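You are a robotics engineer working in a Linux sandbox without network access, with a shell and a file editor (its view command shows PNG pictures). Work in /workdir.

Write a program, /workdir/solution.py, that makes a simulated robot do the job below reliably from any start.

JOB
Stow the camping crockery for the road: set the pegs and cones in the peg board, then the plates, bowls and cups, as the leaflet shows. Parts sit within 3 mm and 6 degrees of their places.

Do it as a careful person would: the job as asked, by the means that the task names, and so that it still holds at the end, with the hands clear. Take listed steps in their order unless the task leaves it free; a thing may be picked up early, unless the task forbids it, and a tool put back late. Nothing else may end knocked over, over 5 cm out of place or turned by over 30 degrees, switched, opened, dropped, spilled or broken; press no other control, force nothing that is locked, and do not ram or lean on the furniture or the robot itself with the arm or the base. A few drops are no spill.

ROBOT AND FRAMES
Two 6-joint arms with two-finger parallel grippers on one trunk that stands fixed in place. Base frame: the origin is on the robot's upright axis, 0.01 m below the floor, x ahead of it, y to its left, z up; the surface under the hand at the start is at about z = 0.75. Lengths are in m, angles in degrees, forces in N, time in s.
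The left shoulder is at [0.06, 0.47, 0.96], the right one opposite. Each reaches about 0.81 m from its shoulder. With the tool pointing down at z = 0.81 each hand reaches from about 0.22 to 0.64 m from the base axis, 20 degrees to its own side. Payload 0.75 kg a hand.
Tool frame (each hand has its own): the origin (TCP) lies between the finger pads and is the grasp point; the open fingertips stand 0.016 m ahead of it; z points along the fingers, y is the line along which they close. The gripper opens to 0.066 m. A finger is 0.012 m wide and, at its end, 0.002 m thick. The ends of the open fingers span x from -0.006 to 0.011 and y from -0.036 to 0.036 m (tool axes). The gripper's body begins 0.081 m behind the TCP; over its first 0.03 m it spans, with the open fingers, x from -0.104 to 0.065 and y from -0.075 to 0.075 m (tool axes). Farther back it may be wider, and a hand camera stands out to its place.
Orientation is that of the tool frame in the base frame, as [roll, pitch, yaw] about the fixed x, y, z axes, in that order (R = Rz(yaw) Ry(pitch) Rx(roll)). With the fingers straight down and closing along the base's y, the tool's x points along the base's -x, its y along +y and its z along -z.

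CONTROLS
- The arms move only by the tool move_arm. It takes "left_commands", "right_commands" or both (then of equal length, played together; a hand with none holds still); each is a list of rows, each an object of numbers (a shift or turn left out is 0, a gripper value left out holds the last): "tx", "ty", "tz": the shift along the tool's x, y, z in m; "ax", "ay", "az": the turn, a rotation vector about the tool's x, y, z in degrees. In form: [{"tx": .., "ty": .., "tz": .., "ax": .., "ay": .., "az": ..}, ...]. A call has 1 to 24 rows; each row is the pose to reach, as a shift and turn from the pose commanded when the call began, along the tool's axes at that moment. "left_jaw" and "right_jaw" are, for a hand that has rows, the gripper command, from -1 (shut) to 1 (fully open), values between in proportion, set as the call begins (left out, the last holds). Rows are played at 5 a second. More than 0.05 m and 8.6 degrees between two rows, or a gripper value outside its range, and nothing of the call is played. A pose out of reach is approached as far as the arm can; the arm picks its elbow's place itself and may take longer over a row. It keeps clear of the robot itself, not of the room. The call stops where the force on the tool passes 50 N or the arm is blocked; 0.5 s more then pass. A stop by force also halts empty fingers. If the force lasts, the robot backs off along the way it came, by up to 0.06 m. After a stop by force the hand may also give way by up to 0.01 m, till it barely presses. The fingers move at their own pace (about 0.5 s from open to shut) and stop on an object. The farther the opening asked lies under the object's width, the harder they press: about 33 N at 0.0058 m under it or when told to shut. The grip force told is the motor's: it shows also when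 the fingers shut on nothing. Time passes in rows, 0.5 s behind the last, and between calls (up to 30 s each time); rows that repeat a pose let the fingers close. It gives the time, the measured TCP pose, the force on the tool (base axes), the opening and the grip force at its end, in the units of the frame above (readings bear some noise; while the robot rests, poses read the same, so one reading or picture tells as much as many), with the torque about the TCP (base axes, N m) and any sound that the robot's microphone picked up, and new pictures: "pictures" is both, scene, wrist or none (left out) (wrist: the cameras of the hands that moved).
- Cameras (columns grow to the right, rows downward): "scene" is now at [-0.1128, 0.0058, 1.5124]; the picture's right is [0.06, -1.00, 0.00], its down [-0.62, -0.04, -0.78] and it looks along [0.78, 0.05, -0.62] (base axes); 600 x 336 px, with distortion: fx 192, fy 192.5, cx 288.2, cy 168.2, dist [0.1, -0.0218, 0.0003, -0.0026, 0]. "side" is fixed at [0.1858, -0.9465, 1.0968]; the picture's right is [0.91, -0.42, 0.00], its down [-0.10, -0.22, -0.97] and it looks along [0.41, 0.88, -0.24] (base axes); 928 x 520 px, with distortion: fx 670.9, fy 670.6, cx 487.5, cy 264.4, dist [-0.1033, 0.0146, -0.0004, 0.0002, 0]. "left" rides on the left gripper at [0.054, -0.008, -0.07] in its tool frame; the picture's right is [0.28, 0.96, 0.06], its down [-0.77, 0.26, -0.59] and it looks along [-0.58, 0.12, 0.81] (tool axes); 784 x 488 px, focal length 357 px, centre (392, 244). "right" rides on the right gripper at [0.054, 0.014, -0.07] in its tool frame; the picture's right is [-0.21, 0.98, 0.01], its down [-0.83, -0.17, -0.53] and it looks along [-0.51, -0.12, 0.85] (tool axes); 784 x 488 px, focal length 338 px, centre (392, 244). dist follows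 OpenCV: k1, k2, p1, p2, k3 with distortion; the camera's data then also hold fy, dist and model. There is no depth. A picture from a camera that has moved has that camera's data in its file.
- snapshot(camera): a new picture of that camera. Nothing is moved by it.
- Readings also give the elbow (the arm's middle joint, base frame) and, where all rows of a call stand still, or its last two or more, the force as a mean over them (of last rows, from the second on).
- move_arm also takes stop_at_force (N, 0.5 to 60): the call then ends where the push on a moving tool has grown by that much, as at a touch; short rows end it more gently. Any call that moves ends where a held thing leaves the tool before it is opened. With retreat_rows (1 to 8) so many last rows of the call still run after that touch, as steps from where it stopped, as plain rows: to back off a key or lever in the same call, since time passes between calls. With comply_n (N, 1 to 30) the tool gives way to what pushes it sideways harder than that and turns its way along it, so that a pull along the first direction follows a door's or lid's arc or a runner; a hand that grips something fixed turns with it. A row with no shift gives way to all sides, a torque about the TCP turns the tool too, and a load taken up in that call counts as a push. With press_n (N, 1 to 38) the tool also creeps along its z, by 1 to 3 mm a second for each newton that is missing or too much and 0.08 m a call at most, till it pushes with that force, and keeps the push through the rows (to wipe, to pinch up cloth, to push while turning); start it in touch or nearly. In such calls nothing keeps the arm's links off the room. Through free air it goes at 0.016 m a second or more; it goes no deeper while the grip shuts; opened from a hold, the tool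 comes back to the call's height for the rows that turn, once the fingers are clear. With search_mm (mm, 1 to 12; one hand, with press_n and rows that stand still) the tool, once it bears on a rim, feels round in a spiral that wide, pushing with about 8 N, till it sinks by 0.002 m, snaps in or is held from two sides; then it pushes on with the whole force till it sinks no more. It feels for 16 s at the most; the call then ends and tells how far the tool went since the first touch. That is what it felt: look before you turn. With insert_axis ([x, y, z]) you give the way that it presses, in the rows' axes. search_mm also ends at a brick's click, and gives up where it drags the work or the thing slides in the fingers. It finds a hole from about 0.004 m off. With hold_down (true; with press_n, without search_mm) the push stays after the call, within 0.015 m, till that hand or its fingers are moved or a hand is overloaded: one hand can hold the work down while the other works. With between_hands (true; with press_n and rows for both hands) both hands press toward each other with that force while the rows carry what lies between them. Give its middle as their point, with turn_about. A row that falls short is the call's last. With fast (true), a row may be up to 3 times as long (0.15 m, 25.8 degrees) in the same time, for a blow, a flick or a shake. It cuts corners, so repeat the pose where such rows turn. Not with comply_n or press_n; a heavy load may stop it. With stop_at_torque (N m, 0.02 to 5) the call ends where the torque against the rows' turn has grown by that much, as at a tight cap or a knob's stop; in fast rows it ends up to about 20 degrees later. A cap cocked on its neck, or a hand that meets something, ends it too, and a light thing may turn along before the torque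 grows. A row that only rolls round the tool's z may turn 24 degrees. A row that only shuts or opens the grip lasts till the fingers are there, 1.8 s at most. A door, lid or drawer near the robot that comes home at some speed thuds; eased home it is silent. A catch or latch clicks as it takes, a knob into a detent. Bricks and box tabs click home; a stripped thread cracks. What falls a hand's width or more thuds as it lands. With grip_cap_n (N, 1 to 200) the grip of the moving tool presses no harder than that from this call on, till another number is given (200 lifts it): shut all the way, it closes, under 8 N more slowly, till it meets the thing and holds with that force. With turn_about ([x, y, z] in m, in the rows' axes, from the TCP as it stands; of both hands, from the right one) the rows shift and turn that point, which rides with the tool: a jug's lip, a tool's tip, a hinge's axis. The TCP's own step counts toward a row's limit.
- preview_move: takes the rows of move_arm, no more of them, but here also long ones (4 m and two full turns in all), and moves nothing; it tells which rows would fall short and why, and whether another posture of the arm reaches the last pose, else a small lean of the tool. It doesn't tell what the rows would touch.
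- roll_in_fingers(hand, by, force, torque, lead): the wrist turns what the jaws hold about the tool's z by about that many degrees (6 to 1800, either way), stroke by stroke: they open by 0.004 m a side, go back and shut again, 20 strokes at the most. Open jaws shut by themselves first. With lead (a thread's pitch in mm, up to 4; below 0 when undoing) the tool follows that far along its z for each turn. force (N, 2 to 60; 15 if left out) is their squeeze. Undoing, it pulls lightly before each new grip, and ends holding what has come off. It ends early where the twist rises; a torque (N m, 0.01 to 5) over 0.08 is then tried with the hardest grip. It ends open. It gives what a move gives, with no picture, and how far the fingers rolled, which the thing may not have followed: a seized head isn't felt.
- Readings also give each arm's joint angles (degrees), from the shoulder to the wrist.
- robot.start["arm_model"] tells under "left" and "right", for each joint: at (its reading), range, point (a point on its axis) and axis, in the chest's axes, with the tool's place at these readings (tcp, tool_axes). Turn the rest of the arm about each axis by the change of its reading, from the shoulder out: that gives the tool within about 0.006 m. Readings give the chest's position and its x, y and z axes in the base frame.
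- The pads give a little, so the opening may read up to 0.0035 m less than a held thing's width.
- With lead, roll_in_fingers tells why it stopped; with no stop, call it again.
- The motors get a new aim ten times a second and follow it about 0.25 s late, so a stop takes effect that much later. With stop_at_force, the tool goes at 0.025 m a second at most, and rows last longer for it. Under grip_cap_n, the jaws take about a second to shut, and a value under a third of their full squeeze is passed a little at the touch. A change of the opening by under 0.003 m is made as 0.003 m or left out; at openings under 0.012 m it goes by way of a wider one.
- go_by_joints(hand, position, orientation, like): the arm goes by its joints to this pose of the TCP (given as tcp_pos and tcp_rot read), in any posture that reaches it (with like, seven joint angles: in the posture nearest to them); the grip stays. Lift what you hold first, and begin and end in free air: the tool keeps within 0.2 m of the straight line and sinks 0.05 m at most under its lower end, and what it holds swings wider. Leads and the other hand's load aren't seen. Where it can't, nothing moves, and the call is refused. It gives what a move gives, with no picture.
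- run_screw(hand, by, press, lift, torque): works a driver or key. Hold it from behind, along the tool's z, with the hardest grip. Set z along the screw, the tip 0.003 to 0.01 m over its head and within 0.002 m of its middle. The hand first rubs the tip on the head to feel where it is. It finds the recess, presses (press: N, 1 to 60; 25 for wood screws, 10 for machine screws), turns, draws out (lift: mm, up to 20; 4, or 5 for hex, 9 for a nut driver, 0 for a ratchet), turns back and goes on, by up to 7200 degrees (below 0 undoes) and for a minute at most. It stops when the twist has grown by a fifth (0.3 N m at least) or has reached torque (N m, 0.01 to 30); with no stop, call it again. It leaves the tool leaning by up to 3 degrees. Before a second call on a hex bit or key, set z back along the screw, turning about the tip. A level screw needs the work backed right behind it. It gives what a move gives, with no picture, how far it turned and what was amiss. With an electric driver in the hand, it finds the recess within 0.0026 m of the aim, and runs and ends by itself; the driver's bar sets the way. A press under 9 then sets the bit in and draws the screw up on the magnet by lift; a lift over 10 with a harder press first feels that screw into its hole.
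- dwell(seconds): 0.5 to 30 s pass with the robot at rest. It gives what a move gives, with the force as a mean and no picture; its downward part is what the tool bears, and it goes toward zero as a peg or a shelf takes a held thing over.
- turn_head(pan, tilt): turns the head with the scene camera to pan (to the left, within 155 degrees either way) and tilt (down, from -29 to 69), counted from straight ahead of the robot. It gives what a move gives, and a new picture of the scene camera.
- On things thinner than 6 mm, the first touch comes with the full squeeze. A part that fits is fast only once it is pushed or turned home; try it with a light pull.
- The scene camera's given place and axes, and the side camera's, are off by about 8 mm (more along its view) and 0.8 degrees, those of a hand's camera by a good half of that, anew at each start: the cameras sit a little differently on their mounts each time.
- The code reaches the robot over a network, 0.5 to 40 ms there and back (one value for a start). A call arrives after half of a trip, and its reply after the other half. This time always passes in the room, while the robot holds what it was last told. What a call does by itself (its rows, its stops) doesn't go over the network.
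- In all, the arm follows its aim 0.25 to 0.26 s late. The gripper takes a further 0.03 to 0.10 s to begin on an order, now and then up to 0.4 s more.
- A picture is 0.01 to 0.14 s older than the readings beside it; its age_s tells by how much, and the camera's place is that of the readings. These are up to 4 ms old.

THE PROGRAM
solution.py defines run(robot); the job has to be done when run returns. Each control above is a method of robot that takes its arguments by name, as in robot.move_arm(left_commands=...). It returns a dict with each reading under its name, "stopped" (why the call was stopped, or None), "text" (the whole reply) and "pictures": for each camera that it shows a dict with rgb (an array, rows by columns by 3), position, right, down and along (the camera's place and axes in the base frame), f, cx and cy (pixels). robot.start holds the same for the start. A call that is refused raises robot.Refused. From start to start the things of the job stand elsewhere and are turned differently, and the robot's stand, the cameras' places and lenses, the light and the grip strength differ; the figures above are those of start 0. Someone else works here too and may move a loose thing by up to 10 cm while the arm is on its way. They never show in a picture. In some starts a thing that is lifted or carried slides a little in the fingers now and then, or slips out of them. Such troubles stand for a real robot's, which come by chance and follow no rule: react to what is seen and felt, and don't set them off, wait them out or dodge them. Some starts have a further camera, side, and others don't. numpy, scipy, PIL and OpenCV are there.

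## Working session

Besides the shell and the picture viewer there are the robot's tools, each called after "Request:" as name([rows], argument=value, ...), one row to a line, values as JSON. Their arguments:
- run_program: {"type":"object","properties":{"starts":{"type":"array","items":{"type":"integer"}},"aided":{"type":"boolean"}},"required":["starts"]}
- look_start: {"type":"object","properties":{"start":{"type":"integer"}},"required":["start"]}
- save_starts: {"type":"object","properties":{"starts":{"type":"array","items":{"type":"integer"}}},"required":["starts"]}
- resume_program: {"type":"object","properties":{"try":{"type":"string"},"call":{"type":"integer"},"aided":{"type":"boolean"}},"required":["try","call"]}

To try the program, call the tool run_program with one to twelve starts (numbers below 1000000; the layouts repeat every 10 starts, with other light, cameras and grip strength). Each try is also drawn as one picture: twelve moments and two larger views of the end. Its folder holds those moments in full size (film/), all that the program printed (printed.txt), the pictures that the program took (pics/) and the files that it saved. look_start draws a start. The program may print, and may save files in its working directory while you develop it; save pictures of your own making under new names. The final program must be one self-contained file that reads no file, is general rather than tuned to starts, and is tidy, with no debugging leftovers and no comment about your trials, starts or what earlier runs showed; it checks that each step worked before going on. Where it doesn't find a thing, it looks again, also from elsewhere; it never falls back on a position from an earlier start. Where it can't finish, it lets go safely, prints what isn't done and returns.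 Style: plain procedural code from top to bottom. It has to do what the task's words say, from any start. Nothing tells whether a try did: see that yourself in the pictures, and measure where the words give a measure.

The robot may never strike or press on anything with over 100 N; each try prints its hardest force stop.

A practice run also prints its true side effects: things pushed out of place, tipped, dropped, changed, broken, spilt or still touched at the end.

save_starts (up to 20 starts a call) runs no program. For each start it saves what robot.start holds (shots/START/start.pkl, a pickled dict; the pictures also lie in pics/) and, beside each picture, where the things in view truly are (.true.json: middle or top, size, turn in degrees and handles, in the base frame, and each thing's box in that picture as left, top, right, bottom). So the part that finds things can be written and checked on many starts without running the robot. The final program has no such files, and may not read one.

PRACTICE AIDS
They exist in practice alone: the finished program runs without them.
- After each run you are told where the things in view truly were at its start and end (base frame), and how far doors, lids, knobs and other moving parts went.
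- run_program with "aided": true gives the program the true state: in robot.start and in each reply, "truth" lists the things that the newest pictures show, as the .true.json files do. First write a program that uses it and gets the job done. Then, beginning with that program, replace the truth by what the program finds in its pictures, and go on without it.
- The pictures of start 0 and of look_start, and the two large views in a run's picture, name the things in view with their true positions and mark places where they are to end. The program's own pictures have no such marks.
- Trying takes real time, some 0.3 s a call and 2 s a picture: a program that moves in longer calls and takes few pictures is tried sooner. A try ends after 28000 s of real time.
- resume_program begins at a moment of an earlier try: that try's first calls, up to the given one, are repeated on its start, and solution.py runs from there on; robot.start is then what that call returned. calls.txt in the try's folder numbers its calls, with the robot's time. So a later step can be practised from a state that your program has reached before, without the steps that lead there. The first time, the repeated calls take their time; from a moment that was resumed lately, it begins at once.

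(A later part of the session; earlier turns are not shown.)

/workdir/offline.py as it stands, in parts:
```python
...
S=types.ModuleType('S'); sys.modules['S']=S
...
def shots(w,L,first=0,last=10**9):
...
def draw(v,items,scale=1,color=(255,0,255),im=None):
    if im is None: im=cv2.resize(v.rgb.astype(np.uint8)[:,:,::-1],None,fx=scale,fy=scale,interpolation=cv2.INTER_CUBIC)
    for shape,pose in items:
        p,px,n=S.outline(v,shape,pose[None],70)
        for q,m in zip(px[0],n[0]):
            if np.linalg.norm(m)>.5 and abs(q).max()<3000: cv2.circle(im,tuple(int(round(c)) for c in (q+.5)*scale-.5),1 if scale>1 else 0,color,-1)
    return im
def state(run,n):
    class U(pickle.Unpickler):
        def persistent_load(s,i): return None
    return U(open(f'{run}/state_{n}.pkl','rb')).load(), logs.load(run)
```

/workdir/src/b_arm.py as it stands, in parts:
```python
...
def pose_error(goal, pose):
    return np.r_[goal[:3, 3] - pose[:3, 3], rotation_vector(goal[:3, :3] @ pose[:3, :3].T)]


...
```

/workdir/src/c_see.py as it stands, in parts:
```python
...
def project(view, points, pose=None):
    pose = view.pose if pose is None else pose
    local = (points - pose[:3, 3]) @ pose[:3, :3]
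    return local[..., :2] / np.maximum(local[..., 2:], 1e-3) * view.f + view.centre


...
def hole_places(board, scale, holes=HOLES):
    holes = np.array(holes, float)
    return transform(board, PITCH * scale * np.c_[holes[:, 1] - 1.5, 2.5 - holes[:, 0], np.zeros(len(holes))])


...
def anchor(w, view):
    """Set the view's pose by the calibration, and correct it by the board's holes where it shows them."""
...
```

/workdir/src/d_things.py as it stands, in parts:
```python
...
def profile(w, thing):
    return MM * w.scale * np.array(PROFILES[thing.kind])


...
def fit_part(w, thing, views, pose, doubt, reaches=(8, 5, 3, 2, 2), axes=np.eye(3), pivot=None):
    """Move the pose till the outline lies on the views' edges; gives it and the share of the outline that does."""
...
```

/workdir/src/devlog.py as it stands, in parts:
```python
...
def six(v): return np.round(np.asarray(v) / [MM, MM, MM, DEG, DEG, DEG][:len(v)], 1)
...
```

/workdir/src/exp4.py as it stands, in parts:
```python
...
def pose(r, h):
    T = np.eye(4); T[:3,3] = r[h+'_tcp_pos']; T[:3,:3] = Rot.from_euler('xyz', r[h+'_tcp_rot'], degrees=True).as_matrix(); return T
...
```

```bash
cd /workdir && cat offline.py dry.py mont.py build.sh resume.sh logs.py
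```

```text
import glob, numpy as np, cv2, pickle, os, sys, types
import logs
np.set_printoptions(suppress=True, precision=2, linewidth=200)
S=types.ModuleType('S'); sys.modules['S']=S
exec(compile(''.join(open(f).read() for f in sorted(glob.glob('/workdir/src/[a-h]_*.py'))),'parts','exec'),S.__dict__)
S.LOG=S.Record(n=0); S.six=lambda v: np.round(np.asarray(v) / [S.MM, S.MM, S.MM, S.DEG, S.DEG, S.DEG][:len(v)], 1); S.mark=lambda *a: None
def world(run):
    L=logs.load(run); start=dict(L[0][2])
    w=S.Record(robot=None,arms=[S.make_arm(start,n) for n in ('left','right')],scale=1.0,board=S.frame([0.51,0,S.TABLE_Z+S.BOARD_THICKNESS]),things=[])
    w.calibration=np.r_[w.board[:3,3],0,1,np.zeros(30)]
    return w,L
def shots(w,L,first=0,last=10**9):
    for i,(n,k,r) in enumerate(L):
        if i>last: return
        if 'left_tcp_pos' in r: reply=r
        if i>=max(first,1):
            for arm in w.arms:
                if arm.name in r['pictures']:
                    for a in w.arms: S.read_arm(a,reply)
                    v=S.hand_view(w,arm,logs.pic(r['pictures'][arm.name])); v.n=i
                    yield v
def surveyed(run,count=8):
    w,L=world(run); V={'left':[],'right':[]}
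    for v in shots(w,L):
        arm=v.arm; V[arm.name].append(v)
        if len(V[arm.name])<=count: S.sight_board(w,arm,v)
        if len(V[arm.name])==count:
            for _ in range(2):
                arm.finger_edges=S.find_finger_edges(arm,V[arm.name]); S.calibrate(w)
    for vs in V.values():
        for v in vs: v.pose=S.true_pose(v.arm,v.joints)@v.arm.mount
    return w,L,V
def report(w):
    print('board', w.calibration[:5] * [1000, 1000, 1000, 1 / S.DEG, 100], 'cost', w.fit.cost, len(w.fit.fun))
    for arm, own in zip(w.arms, w.calibration[5:].reshape(2, -1) * S.CALIBRATION_DOUBT):
        print(own[:6] / S.DEG, own[6:9] / S.MM, own[9:12] / S.DEG, own[12:] / S.MM)
if __name__=='__main__':
    for run in sys.argv[1:]:
        w,L,V=surveyed(run); report(w)
def draw(v,items,scale=1,color=(255,0,255),im=None):
    if im is None: im=cv2.resize(v.rgb.astype(np.uint8)[:,:,::-1],None,fx=scale,fy=scale,interpolation=cv2.INTER_CUBIC)
    for shape,pose in items:
        p,px,n=S.outline(v,shape,pose[None],70)
        for q,m in zip(px[0],n[0]):
            if np.linalg.norm(m)>.5 and abs(q).max()<3000: cv2.circle(im,tuple(int(round(c)) for c in (q+.5)*scale-.5),1 if scale>1 else 0,color,-1)
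    return im
def state(run,n):
    class U(pickle.Unpickler):
        def persistent_load(s,i): return None
    return U(open(f'{run}/state_{n}.pkl','rb')).load(), logs.load(run)
# plan a whole job on surveyed layouts without the robot
from offline import *
import io, contextlib, time
def layout(run):
    f='v/lay_%s.pkl'%os.path.basename(run)
    if os.path.exists(f): return pickle.load(open(f,'rb'))
    with contextlib.redirect_stdout(io.StringIO()):
        w,L,V=surveyed(run); w.holders=[]
        w.things=[S.Record(kind=k,colour=c,pose=None,holder=None,place=None) for k,c,n in S.KIT for _ in range(n)]
        for arm in w.arms: S.find_parts(w,arm,[S.anchor(w,v) for v in V[arm.name][:8]]); arm.sightings=[]
    pickle.dump(w,open(f,'wb')); return w
def dry(w):
    plan={'teal':(1,2),'orange':(4,2),'blue':(5,0),'red':(3,0),'yellow':(1,0)}
    o=[]; t=time.time()
    for place in S.places_in_order(w,plan):
        for _ in range(3):
            try: c=S.plan_step(w,[t for t in w.things if t.colour==place.colour and not t.place],place.pose)
            except S.Trouble: o.append('FAIL%s%s'%(place.colour,place.hole)); th=[t for t in w.things if t.colour==place.colour and not t.place][0]; th.pose=place.pose; th.place=place; break
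            j=S.posture(c.arm,c.put)[0]; e=S.pose_error(S.true_pose(c.arm,j),c.put)
            assert abs(e[:3]).max()<.015 and abs(e[3:]).max()<.05,e
            c.thing.pose=c.target; o.append('%s%s%s:%.1f/%d'%(place.colour[0],'%d%d'%place.hole if c.target is place.pose else '..',c.arm.name[0].upper(),c.cost,np.degrees(np.arccos(-c.take[2,2]))+.5))
            if c.target is place.pose: c.thing.place=place; break
    print(*o,'%.0fs'%(time.time()-t))
if __name__=='__main__':
    for run in sys.argv[1:]: dry(layout(run))
import sys, cv2, numpy as np, os
# usage: mont.py out cols scale rot files...
out, cols, sc, rot = sys.argv[1], int(sys.argv[2]), float(sys.argv[3]), int(sys.argv[4])
ims=[]
for f in sys.argv[5:]:
    im=cv2.imread(f)
    if rot: im=im[::-1,::-1].copy()
    im=cv2.resize(im,(int(784*sc),int(488*sc)),interpolation=cv2.INTER_CUBIC if sc>1 else cv2.INTER_AREA)
    cv2.putText(im,os.path.basename(f)[:-4],(5,18),0,0.55,(0,255,255),2)
    ims.append(im)
while len(ims)%cols: ims.append(ims[0]*0)
cv2.imwrite(out,np.vstack([np.hstack(ims[i:i+cols]) for i in range(0,len(ims),cols)]))
#!/bin/bash
# development build: parts + given main + logging wrapper
cd /workdir; cat src/[a-h]_*.py "$@" src/devlog.py > solution.py; python3 -m py_compile solution.py
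#!/bin/bash
# usage: resume.sh rundir call main.py
cd /workdir; ./build.sh $3
python3 - <<PY
import base64,zlib
open('solution.py','a').write("FIRST = $2\nSTATE = %r\n"%base64.b64encode(zlib.compress(open('$1/state_$2.pkl','rb').read())).decode())
PY
import pickle, glob, cv2, numpy as np, os
def load(d):
    """list of (name, kwargs, reply); pictures get 'file'"""
    out=[]
    with open(d+'/log.pkl','rb') as f:
        while True:
            try: out.append(pickle.load(f))
            except (EOFError, pickle.UnpicklingError): break
    files={}
    for c in ('left','right','scene','side'):
        files[c]=sorted(glob.glob(f'{d}/pics/*_{c}.png'),key=lambda x:int(os.path.basename(x).split('_')[0]))
    idx={c:0 for c in files}
    for n,k,r in out:
        for c,p in r['pictures'].items():
            p['file']=files[c][idx[c]] if idx[c]<len(files[c]) else None; idx[c]+=1
    return out
def pic(p):
    q=dict(p); q['rgb']=cv2.imread(p['file'])[:,:,::-1].copy()
    if int(q['rgb'][::7,::7].sum())!=p['rgb']: print('picture mismatch',p['file'])
    return q
```

```bash
cd /workdir && grep -v -e '^sight' -e '  cand' runs/011_start2/out.txt | cut -c1-200 | sed -n 121,260p; ls runs/011_start2 | head -100 | tr '\n' ' '; cat runs/011_start2/printed.txt | tail -20; python3 mont.py v/a.png 2 1 0 runs/011_start1/m0181_l.jpg $(ls runs/011_start2/m0346*) runs/011_start7/m0074_l.jpg runs/011_start7/m0074_r.jpg
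```

```text
   settle [-0.8 -0.6 11.7]
   settle [ 0.1  0.6 -1. ]
   down [11.4] [ 0.2  0.8 -2.8] [11.5] [ 2.2 -3.9  3. ]
   down [5.2] [ 0.1  0.6 -9.7] [4.5] [ 0.1 -1.   4.1]
   down [-2.6] [  0.8  -0.1 -14.1] [0.1] [ 1.9 -2.8  7.2]
  put 225 [ 0.3 -0.2  0. ] lean 0.1 0.99 0.00
CARRY 225 white (5, 2) right direct cost 0.0 from [431.7  -7.5 758. ] tilt 18 cpu 0.3
  before grip 229 [ 0.2 -1.3 -0.1 -0.  -0.2 -0. ] 0.97 0.32
   settle [ 0.2  1.  -1.4]
  shut 231 [11.5] 33.2 [ 0.7  1.3 -1.4  0.   0.1 -0.1]
  held 239 [ 0.3  0.1  0.8  0.4 -0.3 -0.1] 0.96 0.19 (14, array([-0.61, -0.02, -0.34,  0.06,  0.  , -0.01]))
   settle [-0.3  1.2 11.1]
   settle [-1.1  1.5  0.1]
   settle [-1.6  0.4 -0.8]
   settle [-0.   0.8 -1.3]
   down [11.4] [ 0.6 -0.1 -3. ] [11.2] [3.7 0.8 3.3]
   down [5.2] [ 1.4 -0.3 -9.3] [4.9] [-6.4 -4.4  3.8]
   down [-2.6] [  1.7   0.1 -14. ] [0.2] [-4.4 -2.5  5.3]
  put 250 [0.5 0.2 0.2] lean 0.2 1.00 0.41
CHECKPOINT 250 white
CARRY 250 white (4, 1) left direct cost 1.1 from [482.1 178.1 758.1] tilt 48 cpu 0.2
  before grip 253 [-1.2 -0.1 -0.2 -0.  -0.   0. ] 0.96 0.47
   settle [ 1.1 -0.3 -0.3]
  shut 255 [11.5] 32.6 [ 1.2 -0.6 -0.4  0.1 -0.1  0.3]
  held 262 [-0.8 -0.   0.5  0.2 -0.1 -0.2] 0.98 0.00 (11, array([ 0.49, -0.1 , -0.47,  0.01,  0.05,  0.09]))
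   settle [-2.1  0.5  6.3]
   settle [-2.7  2.4 -3.2]
   settle [-1.3 -0.6 -0.2]
   settle [-0.3 -0.6 -0.8]
   down [11.4] [ 1.2 -2.1  0. ] [14.2] [-12.   16.4   4.3]
   down [11.4] [ 0.8  0.  -1.1] [13.2] [ 15.  -20.6  -5.3]
   down [11.4] [ 0.2  0.9 -5.4] [8.8] [-11.7  15.5   3.3]
   down [5.2] [ -0.3   1.4 -12.2] [2.] [-1.   3.1  3. ]
   down [-2.6] [  0.9  -0.  -14.1] [0.1] [ 1.  -1.1  5.9]
  put 274 [ 0.3 -0.3 -0.2] lean 0.0 0.99 0.44
CHECKPOINT 274 grey
CARRY 274 grey (1, 0) right direct cost 0.1 from [ 459.  -280.3  758.1] tilt 24 cpu 1.0
  before grip 277 [ 0.7 -0.4  0.6 -0.  -0.1 -0. ] 0.99 0.69
   settle [1.5 0.5 1.1]
   settle [ 2.4 -0.1  0.2]
   settle [ 0.2 -0.9 -1. ]
  shut 281 [43.7] 33.1 [-0.1 -0.7 -0.6  0.1  0.1 -0.1]
  held 288 [-0.2  0.   0.5  0.1  0.  -0.1] 0.72 0.34 (7, array([-0.4 , -0.28, -0.59,  0.03, -0.05,  0.  ]))
   settle [-0.3 -0.6  9.6]
   settle [-0.8 -1.3 -3.2]
   settle [ 0.8 -1.  -1.3]
   settle [-0.1 -0.6  0.3]
   down [11.4] [-0.  -2.1 -3.9] [10.3] [-4.3 -7.6  2.6]
   down [5.2] [  0.2  -1.9 -11.2] [3.] [ -9.5 -12.4   2.7]
   down [-2.6] [  0.8  -1.3 -14.8] [-0.6] [-4.4 -5.9  7.8]
  put 298 [0.3 0.2 0.1] lean 0.1 1.00 0.71
CHECKPOINT 298 grey
CARRY 298 grey (3, 0) right direct cost 0.0 from [ 536.1 -290.6  758.2] tilt 12 cpu 0.2
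  before grip 302 [ 0.3 -0.1  1.  -0.  -0.   0. ] 1.00 0.44
   settle [ 0.6 -0.8  0.2]
  shut 304 [43.7] 32.7 [ 1.7  0.2  0.   0.2 -0.4 -0.4]
  held 310 [ 0.1  0.  -0.2  0.1  0.3 -0. ] 0.90 0.46 (9, array([-0.6 ,  0.09, -0.22,  0.  , -0.04, -0.06]))
   settle [-1.5 -0.1 11.6]
   settle [ 0.1 -1.1 -1. ]
   settle [ 1.5 -1.7  0.2]
   settle [ 1.3 -1.5 -0.9]
   down [11.4] [ 1.9 -0.3 -0.8] [13.4] [-0.2 -1.2  8. ]
   down [11.4] [ 1.1 -0.7 -1.9] [12.3] [-7.3 -8.5  2.2]
   down [5.2] [ 1.3 -0.6 -8.4] [5.9] [3.1 1.9 4.1]
   down [-2.6] [  1.4  -0.6 -14.4] [-0.2] [1.  1.  7.7]
  put 322 [0.1 0.  0.2] lean 0.1 0.99 0.65
CHECKPOINT 322 grey
CARRY 322 grey (5, 0) right direct cost 0.0 from [ 381.9 -269.9  758.2] tilt 12 cpu 0.0
  before grip 325 [ 1.1 -0.7  0.4 -0.1 -0.1 -0. ] 1.00 0.57
   settle [2.3 0.5 1.7]
   settle [1.7 0.3 0.9]
   settle [ 0.6 -0.3  0.5]
  shut 329 [43.7] 33.2 [ 0.   0.1  0.4  0.  -0.1  0. ]
  held 334 [-0.1  0.1 -0.   0.3  0.  -0. ] 0.82 0.39 (5, array([-0.8 ,  0.13, -0.08,  0.03,  0.01, -0.09]))
   settle [-0.7  0.4 13.2]
   settle [-0.1 -0.3  1.3]
   down [11.4] [ 1.4 -0.5 -1.6] [12.6] [2.3 1.9 3.6]
   down [5.2] [ 0.9 -0.4 -9.1] [5.1] [2.6 0.9 3.1]
   down [-2.6] [  1.7  -0.5 -13.7] [0.5] [-1.6 -2.5 11.7]
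  put 342 [0.3 0.3 0.2] lean 0.0 1.00 0.66
CHECKPOINT 342 teal
CARRY 342 teal (1, 2) left direct cost 0.8 from [677.9 261.7 739.4] tilt 31 cpu 0.3
  before grip 346 [-0.3 -0.3 -0.2  0.  -0.  -0. ] 0.04 0.00
Traceback (most recent call last):
  File "solution.py", line 1244, in run
    try: _run(LOG)
         ~~~~^^^^^
  File "solution.py", line 1194, in run
    fill(w, place)
    ~~~~^^^^^^^^^^
  File "solution.py", line 1176, in fill
    carry_out(w, carry)
    ~~~~~~~~~^^^^^^^^^^
  File "solution.py", line 1145, in carry_out
    take(w, carry)
    ~~~~^^^^^^^^^^
  File "solution.py", line 1069, in take
    raise Trouble('it is not where it was')
<run_path>.Trouble: it is not where it was

calls.txt film film.png log.pkl m0039_r.jpg m0051_l.jpg m0051_r.jpg m0060_l.jpg m0060_r.jpg m0072_l.jpg m0072_r.jpg m0075_l.jpg m0084_l.jpg m0084_r.jpg m0095_l.jpg m0095_r.jpg m0099_l.jpg m0099_r.jpg m0102_l.jpg m0110_l.jpg m0110_r.jpg m0121_l.jpg m0121_r.jpg m0124_l.jpg m0131_l.jpg m0131_r.jpg m0139_l.jpg m0139_r.jpg m0142_l.jpg m0149_l.jpg m0149_r.jpg m0161_l.jpg m0161_r.jpg m0165_r.jpg m0174_l.jpg m0174_r.jpg m0182_l.jpg m0182_r.jpg m0185_l.jpg m0195_l.jpg m0195_r.jpg m0206_l.jpg m0206_r.jpg m0209_l.jpg m0217_l.jpg m0217_r.jpg m0225_l.jpg m0225_r.jpg m0229_r.jpg m0239_l.jpg m0239_r.jpg m0250_l.jpg m0250_r.jpg m0253_l.jpg m0262_l.jpg m0262_r.jpg m0274_l.jpg m0274_r.jpg m0277_r.jpg m0288_l.jpg m0288_r.jpg m0298_l.jpg m0298_r.jpg m0302_r.jpg m0310_l.jpg m0310_r.jpg m0322_l.jpg m0322_r.jpg m0325_r.jpg m0334_l.jpg m0334_r.jpg m0342_l.jpg m0342_r.jpg m0346_l.jpg out.txt pics printed.txt solution.py state_121.pkl state_139.pkl state_182.pkl state_206.pkl state_250.pkl state_274.pkl state_298.pkl state_322.pkl state_342.pkl state_35.pkl state_72.pkl state_99.pkl Traceback (most recent call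 last):
  File "<frozen runpy>", line 203, in _run_module_as_main
  File "<frozen runpy>", line 88, in _run_code
  File "solution.py", line 1244, in run
    try: _run(LOG)
         ~~~~^^^^^
  File "solution.py", line 1194, in run
    fill(w, place)
    ~~~~^^^^^^^^^^
  File "solution.py", line 1176, in fill
    carry_out(w, carry)
    ~~~~~~~~~^^^^^^^^^^
  File "solution.py", line 1145, in carry_out
    take(w, carry)
    ~~~~^^^^^^^^^^
  File "solution.py", line 1069, in take
    raise Trouble('it is not where it was')
<run_path>.Trouble: it is not where it was
```

View /workdir/v/a.png

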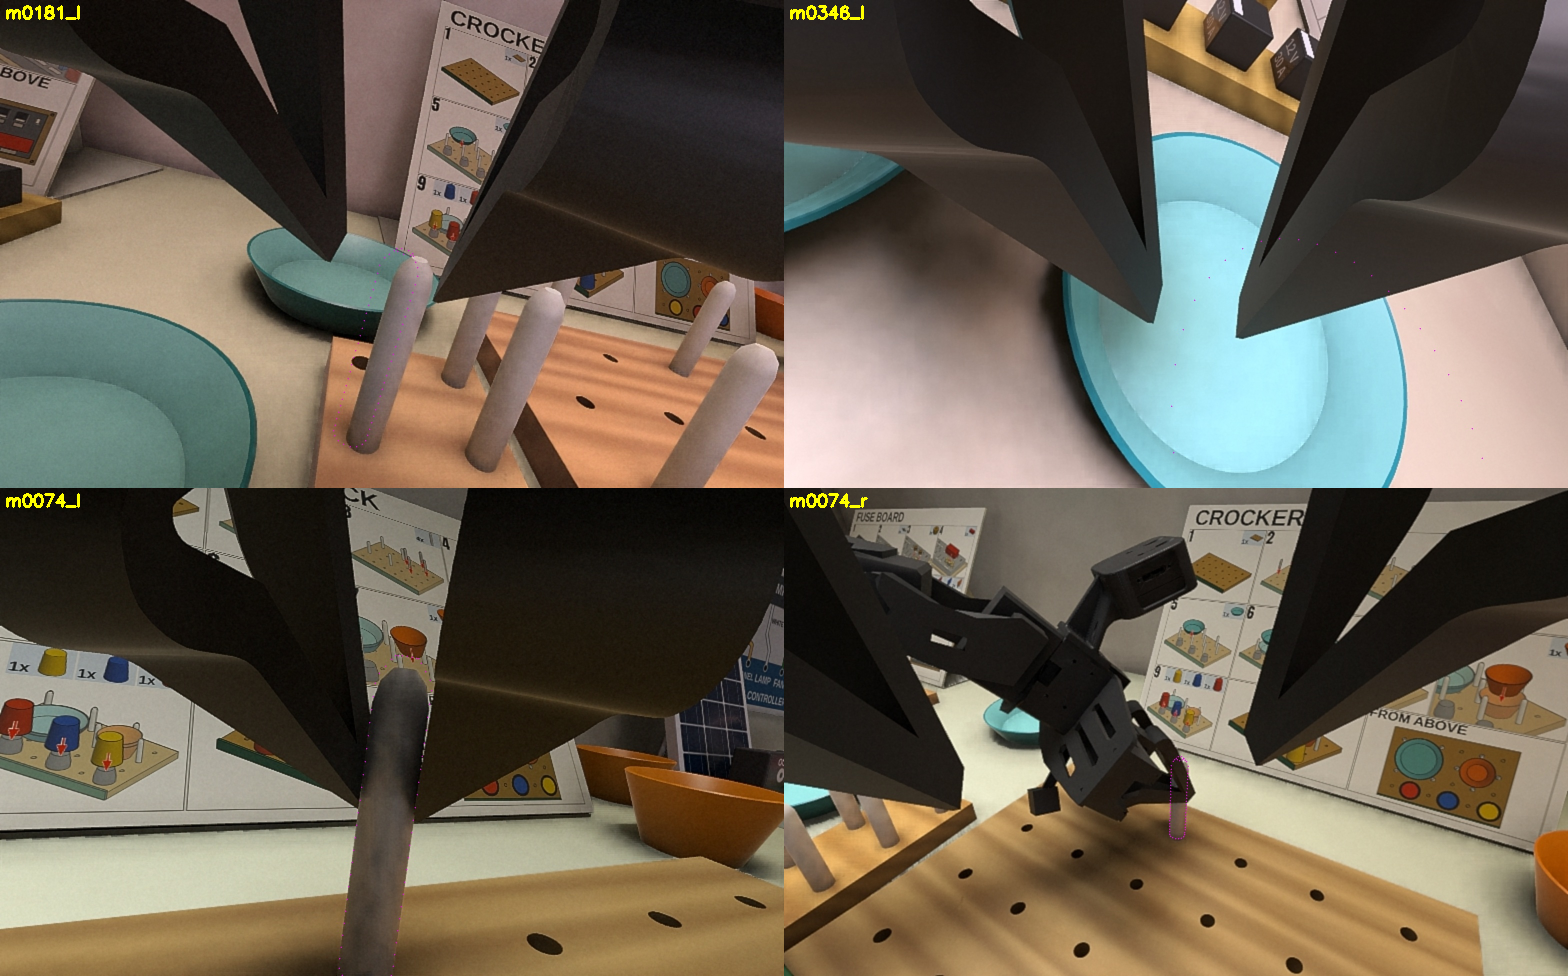

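View /workdir/runs/011_start2/film.png

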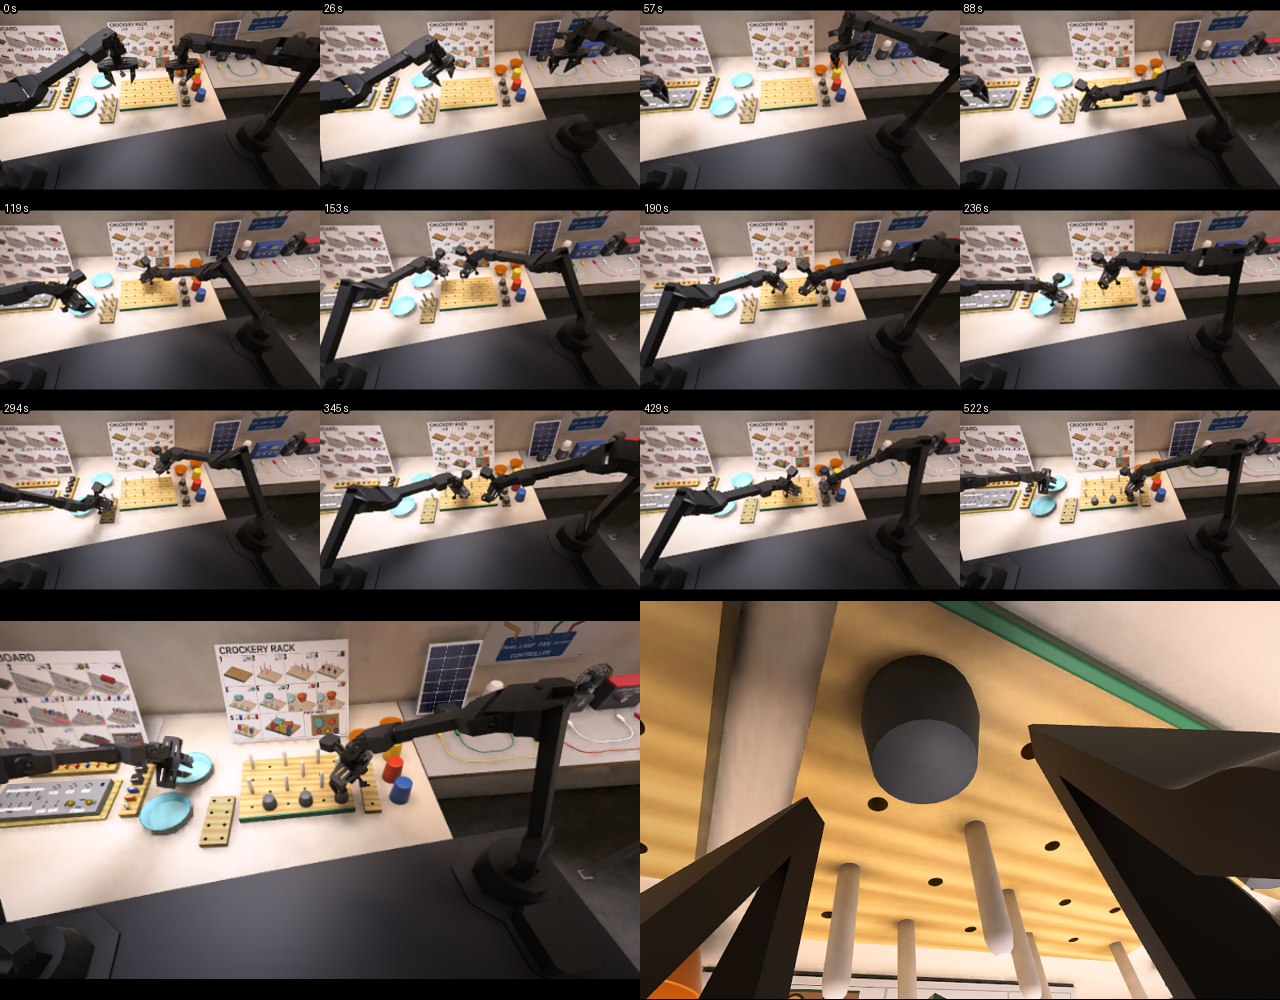

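```bash
cd /workdir && cat > an14.py <<'E'
from offline import *
run='runs/011_start1'
w,L=state(run,178)
for i in range(176,182):
    n,k,r=L[i]
    print(i,n,r.get('left_joint angles'),r.get('left_tcp_pos'),r.get('left_tcp_rot'),r.get('left_wrist_force'),r.get('time_s'),[p.get('age_s') for p in r['pictures'].values()])
ims=[]
for v in shots(w,L,130,181):
    if v.arm.name!='left': continue
    p0=v.pose.copy()
    im=draw(v,[(S.profile(w,t),t.pose) for t in w.things],1)
    S.anchor(w,v); print(v.n,v.fix,np.degrees(v.joints))
    for h in S.project(v,S.hole_places(w.board,w.scale),p0):
        if abs(h).max()<2000: cv2.circle(im,tuple(int(c) for c in h.round()),1,(0,255,0),-1)
    cv2.imwrite('v/t%d.png'%v.n,im[::-1,::-1])
E
python3 an14.py; python3 mont.py v/a.png 2 1 0 v/t135.png v/t167.png v/t178.png v/t181.png
```

```text
176 move_arm [40.4, 9.6, 0.0, 107.5, 38.7, 24.2, -47.2] [0.4143, 0.1009, 0.9692] [-175.9, 45.4, 124.3] [-3.3, 2.0, 1.3] 284.2 []
177 snapshot None None None None None [0.019]
178 snapshot None None None None None [0.052]
179 move_arm [40.4, 9.6, 0.0, 107.5, 38.2, 24.1, -46.7] [0.4146, 0.1016, 0.9689] [-175.9, 45.3, 124.5] [-3.8, 3.4, 1.7] 286.4 []
180 move_arm [27.7, 18.4, 0.0, 118.8, 14.1, 0.2, -10.1] [0.4941, 0.2419, 0.8586] [-176.2, 42.5, 157.8] [0.1, 0.2, 3.1] 289.3 []
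181 snapshot None None None None None [0.039]
131 (4, array([-0.23,  0.27, -0.14, -0.04,  0.08, -0.02])) [40.06 35.42 77.09  2.93 49.3   1.32]
135 (2, array([-0.07,  0.41, -0.1 , -0.09,  0.  , -0.11])) [25.84 33.8  79.83  3.09 47.97  0.99]
142 (6, array([-0.54, -0.13,  0.04,  0.06,  0.13,  0.  ])) [52.69 46.02 60.2   2.67 55.8   1.3 ]
153 (12, array([-0.59, -0.36,  0.17,  0.01,  0.12,  0.02])) [52.16 41.41 66.24  3.21 53.61  1.02]
167 (13, array([-0.97,  0.02,  0.13,  0.  ,  0.14,  0.01])) [ 40.44   9.64 107.49  38.69  24.2  -47.21]
177 (13, array([-1.09, -0.01,  0.1 ,  0.01,  0.13,  0.01])) [ 40.42   9.64 107.48  38.68  24.2  -47.21]
181 (4, array([ 1.32,  0.43, -0.25, -0.08,  0.11, -0.08])) [ 27.7   18.44 118.77  14.1    0.2  -10.1 ][ WARN:0@0.028] global loadsave.cpp:275 findDecoder imread_('v/t178.png'): can't open/read file: check file path/integrity
Traceback (most recent call last):
  File "/workdir/mont.py", line 8, in <module>
    im=cv2.resize(im,(int(784*sc),int(488*sc)),interpolation=cv2.INTER_CUBIC if sc>1 else cv2.INTER_AREA)
cv2.error: OpenCV(4.12.0) /io/opencv/modules/imgproc/src/resize.cpp:4208: error: (-215:Assertion failed) !ssize.empty() in function 'resize'
```

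View /workdir/v/a.png

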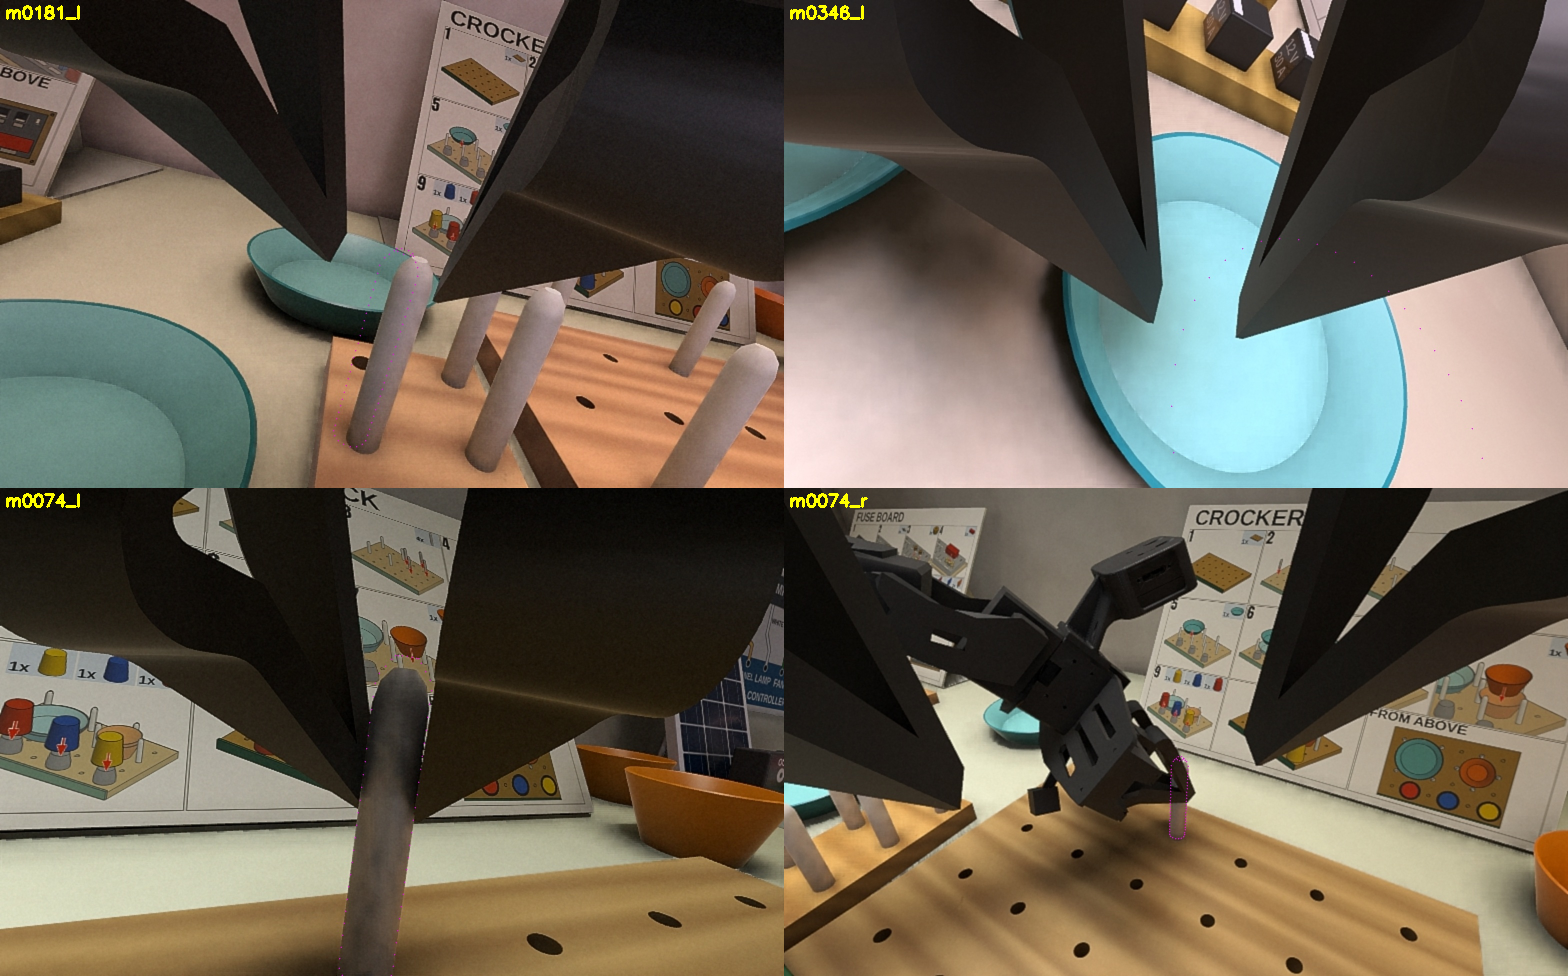

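```bash
cd /workdir && python3 mont.py v/a.png 2 1 0 v/t135.png v/t181.png; cat > an15.py <<'E'
from offline import *
run='runs/011_start1'
w,L=state(run,178)
for v in shots(w,L,181,181):
    for t in w.things:
        if t.kind=='peg':
            for reaches in ((12,8,5,3,2),(6,5,3,2),(20,12,8,5,3,2)):
                p,s=S.fit_part(w,t,[v],t.pose,S.LOOSE*[.6,.6,.6,.1,.1,.1],reaches); print(S.six(t.pose[:3,3]),S.six(S.pose_error(p,t.pose)),s)
run='runs/011_start2'
w,L=state(run,342)
for v in shots(w,L,330,346):
    if v.arm.name!='left': continue
    im=draw(v,[(S.profile(w,t),t.pose) for t in w.things],1);cv2.imwrite('v/t%d.png'%v.n,im[::-1,::-1]); print(v.n)
E
python3 an15.py; tail -5 runs/011_start2/calls.txt | cut -c1-250
```

```text
[556.5 166.2 765.1] [-2.4 -4.   0.4  0.  -0.   0. ] 1.0
[556.5 166.2 765.1] [ 0.1 -0.8  0.9  0.  -0.   0. ] 0.34375
[556.5 166.2 765.1] [-2.4 -4.   0.4  0.  -0.   0. ] 1.0
[605.4  79.3 764.8] [-3.1 -2.5 -1.3  0.  -0.   0. ] 0.8571428571428571
[605.4  79.3 764.8] [-2.4 -2.7  0.4  0.  -0.   0. ] 0.6666666666666666
[605.4  79.3 764.8] [-3.1 -2.5 -1.1  0.  -0.   0. ] 0.8
[515.5 219.3 765.2] [ 1.9 -0.1 -0.3 -0.2  0.   0. ] 0.2956521739130435
[515.5 219.3 765.2] [ 0.2  0.3 -0.1 -0.  -0.   0. ] 0.3739130434782609
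[515.5 219.3 765.2] [-0.7 -4.6 -0.9 -0.  -0.2  0. ] 0.9910714285714286
[476.9 -22.5 765.1] [0. 0. 0. 0. 0. 0.] 0.0
[476.9 -22.5 765.1] [0. 0. 0. 0. 0. 0.] 0.0
[476.9 -22.5 765.1] [0. 0. 0. 0. 0. 0.] 0.0
[509.4 172.4 765.1] [ 0.6 -0.2  1.5  0.   0.  -0. ] 0.422680412371134
[509.4 172.4 765.1] [ 0.4  0.1  0.9  0.1 -0.  -0. ] 0.40816326530612246
[509.4 172.4 765.1] [-2.  -3.8  0.4 -0.1 -0.   0. ] 0.9459459459459459
[ 578.5 -150.3  765.5] [0. 0. 0. 0. 0. 0.] 0.0
[ 578.5 -150.3  765.5] [0. 0. 0. 0. 0. 0.] 0.0
[ 578.5 -150.3  765.5] [0. 0. 0. 0. 0. 0.] 0.0
[592.  -35.8 765.2] [-1.5 -0.8 -0.3 -0.   0.  -0. ] 1.0
[592.  -35.8 765.2] [-1.5 -0.8 -0.3 -0.   0.  -0. ] 1.0
[592.  -35.8 765.2] [-1.5 -0.8 -0.3 -0.   0.  -0. ] 1.0
[490.3  92.7 765.1] [-0.8 -0.5 -0.5 -0.   0.1  0. ] 0.9555555555555556
[490.3  92.7 765.1] [-0.8 -0.6 -0.5 -0.   0.1  0. ] 0.9555555555555556
[490.3  92.7 765.1] [-0.8 -0.5 -0.5 -0.   0.1  0. ] 0.9555555555555556
334
341
346
342 512.3 s snapshot
343 513.9 s move_arm
344 519.3 s move_arm
345 522.0 s move_arm
346 522.0 s snapshot
```

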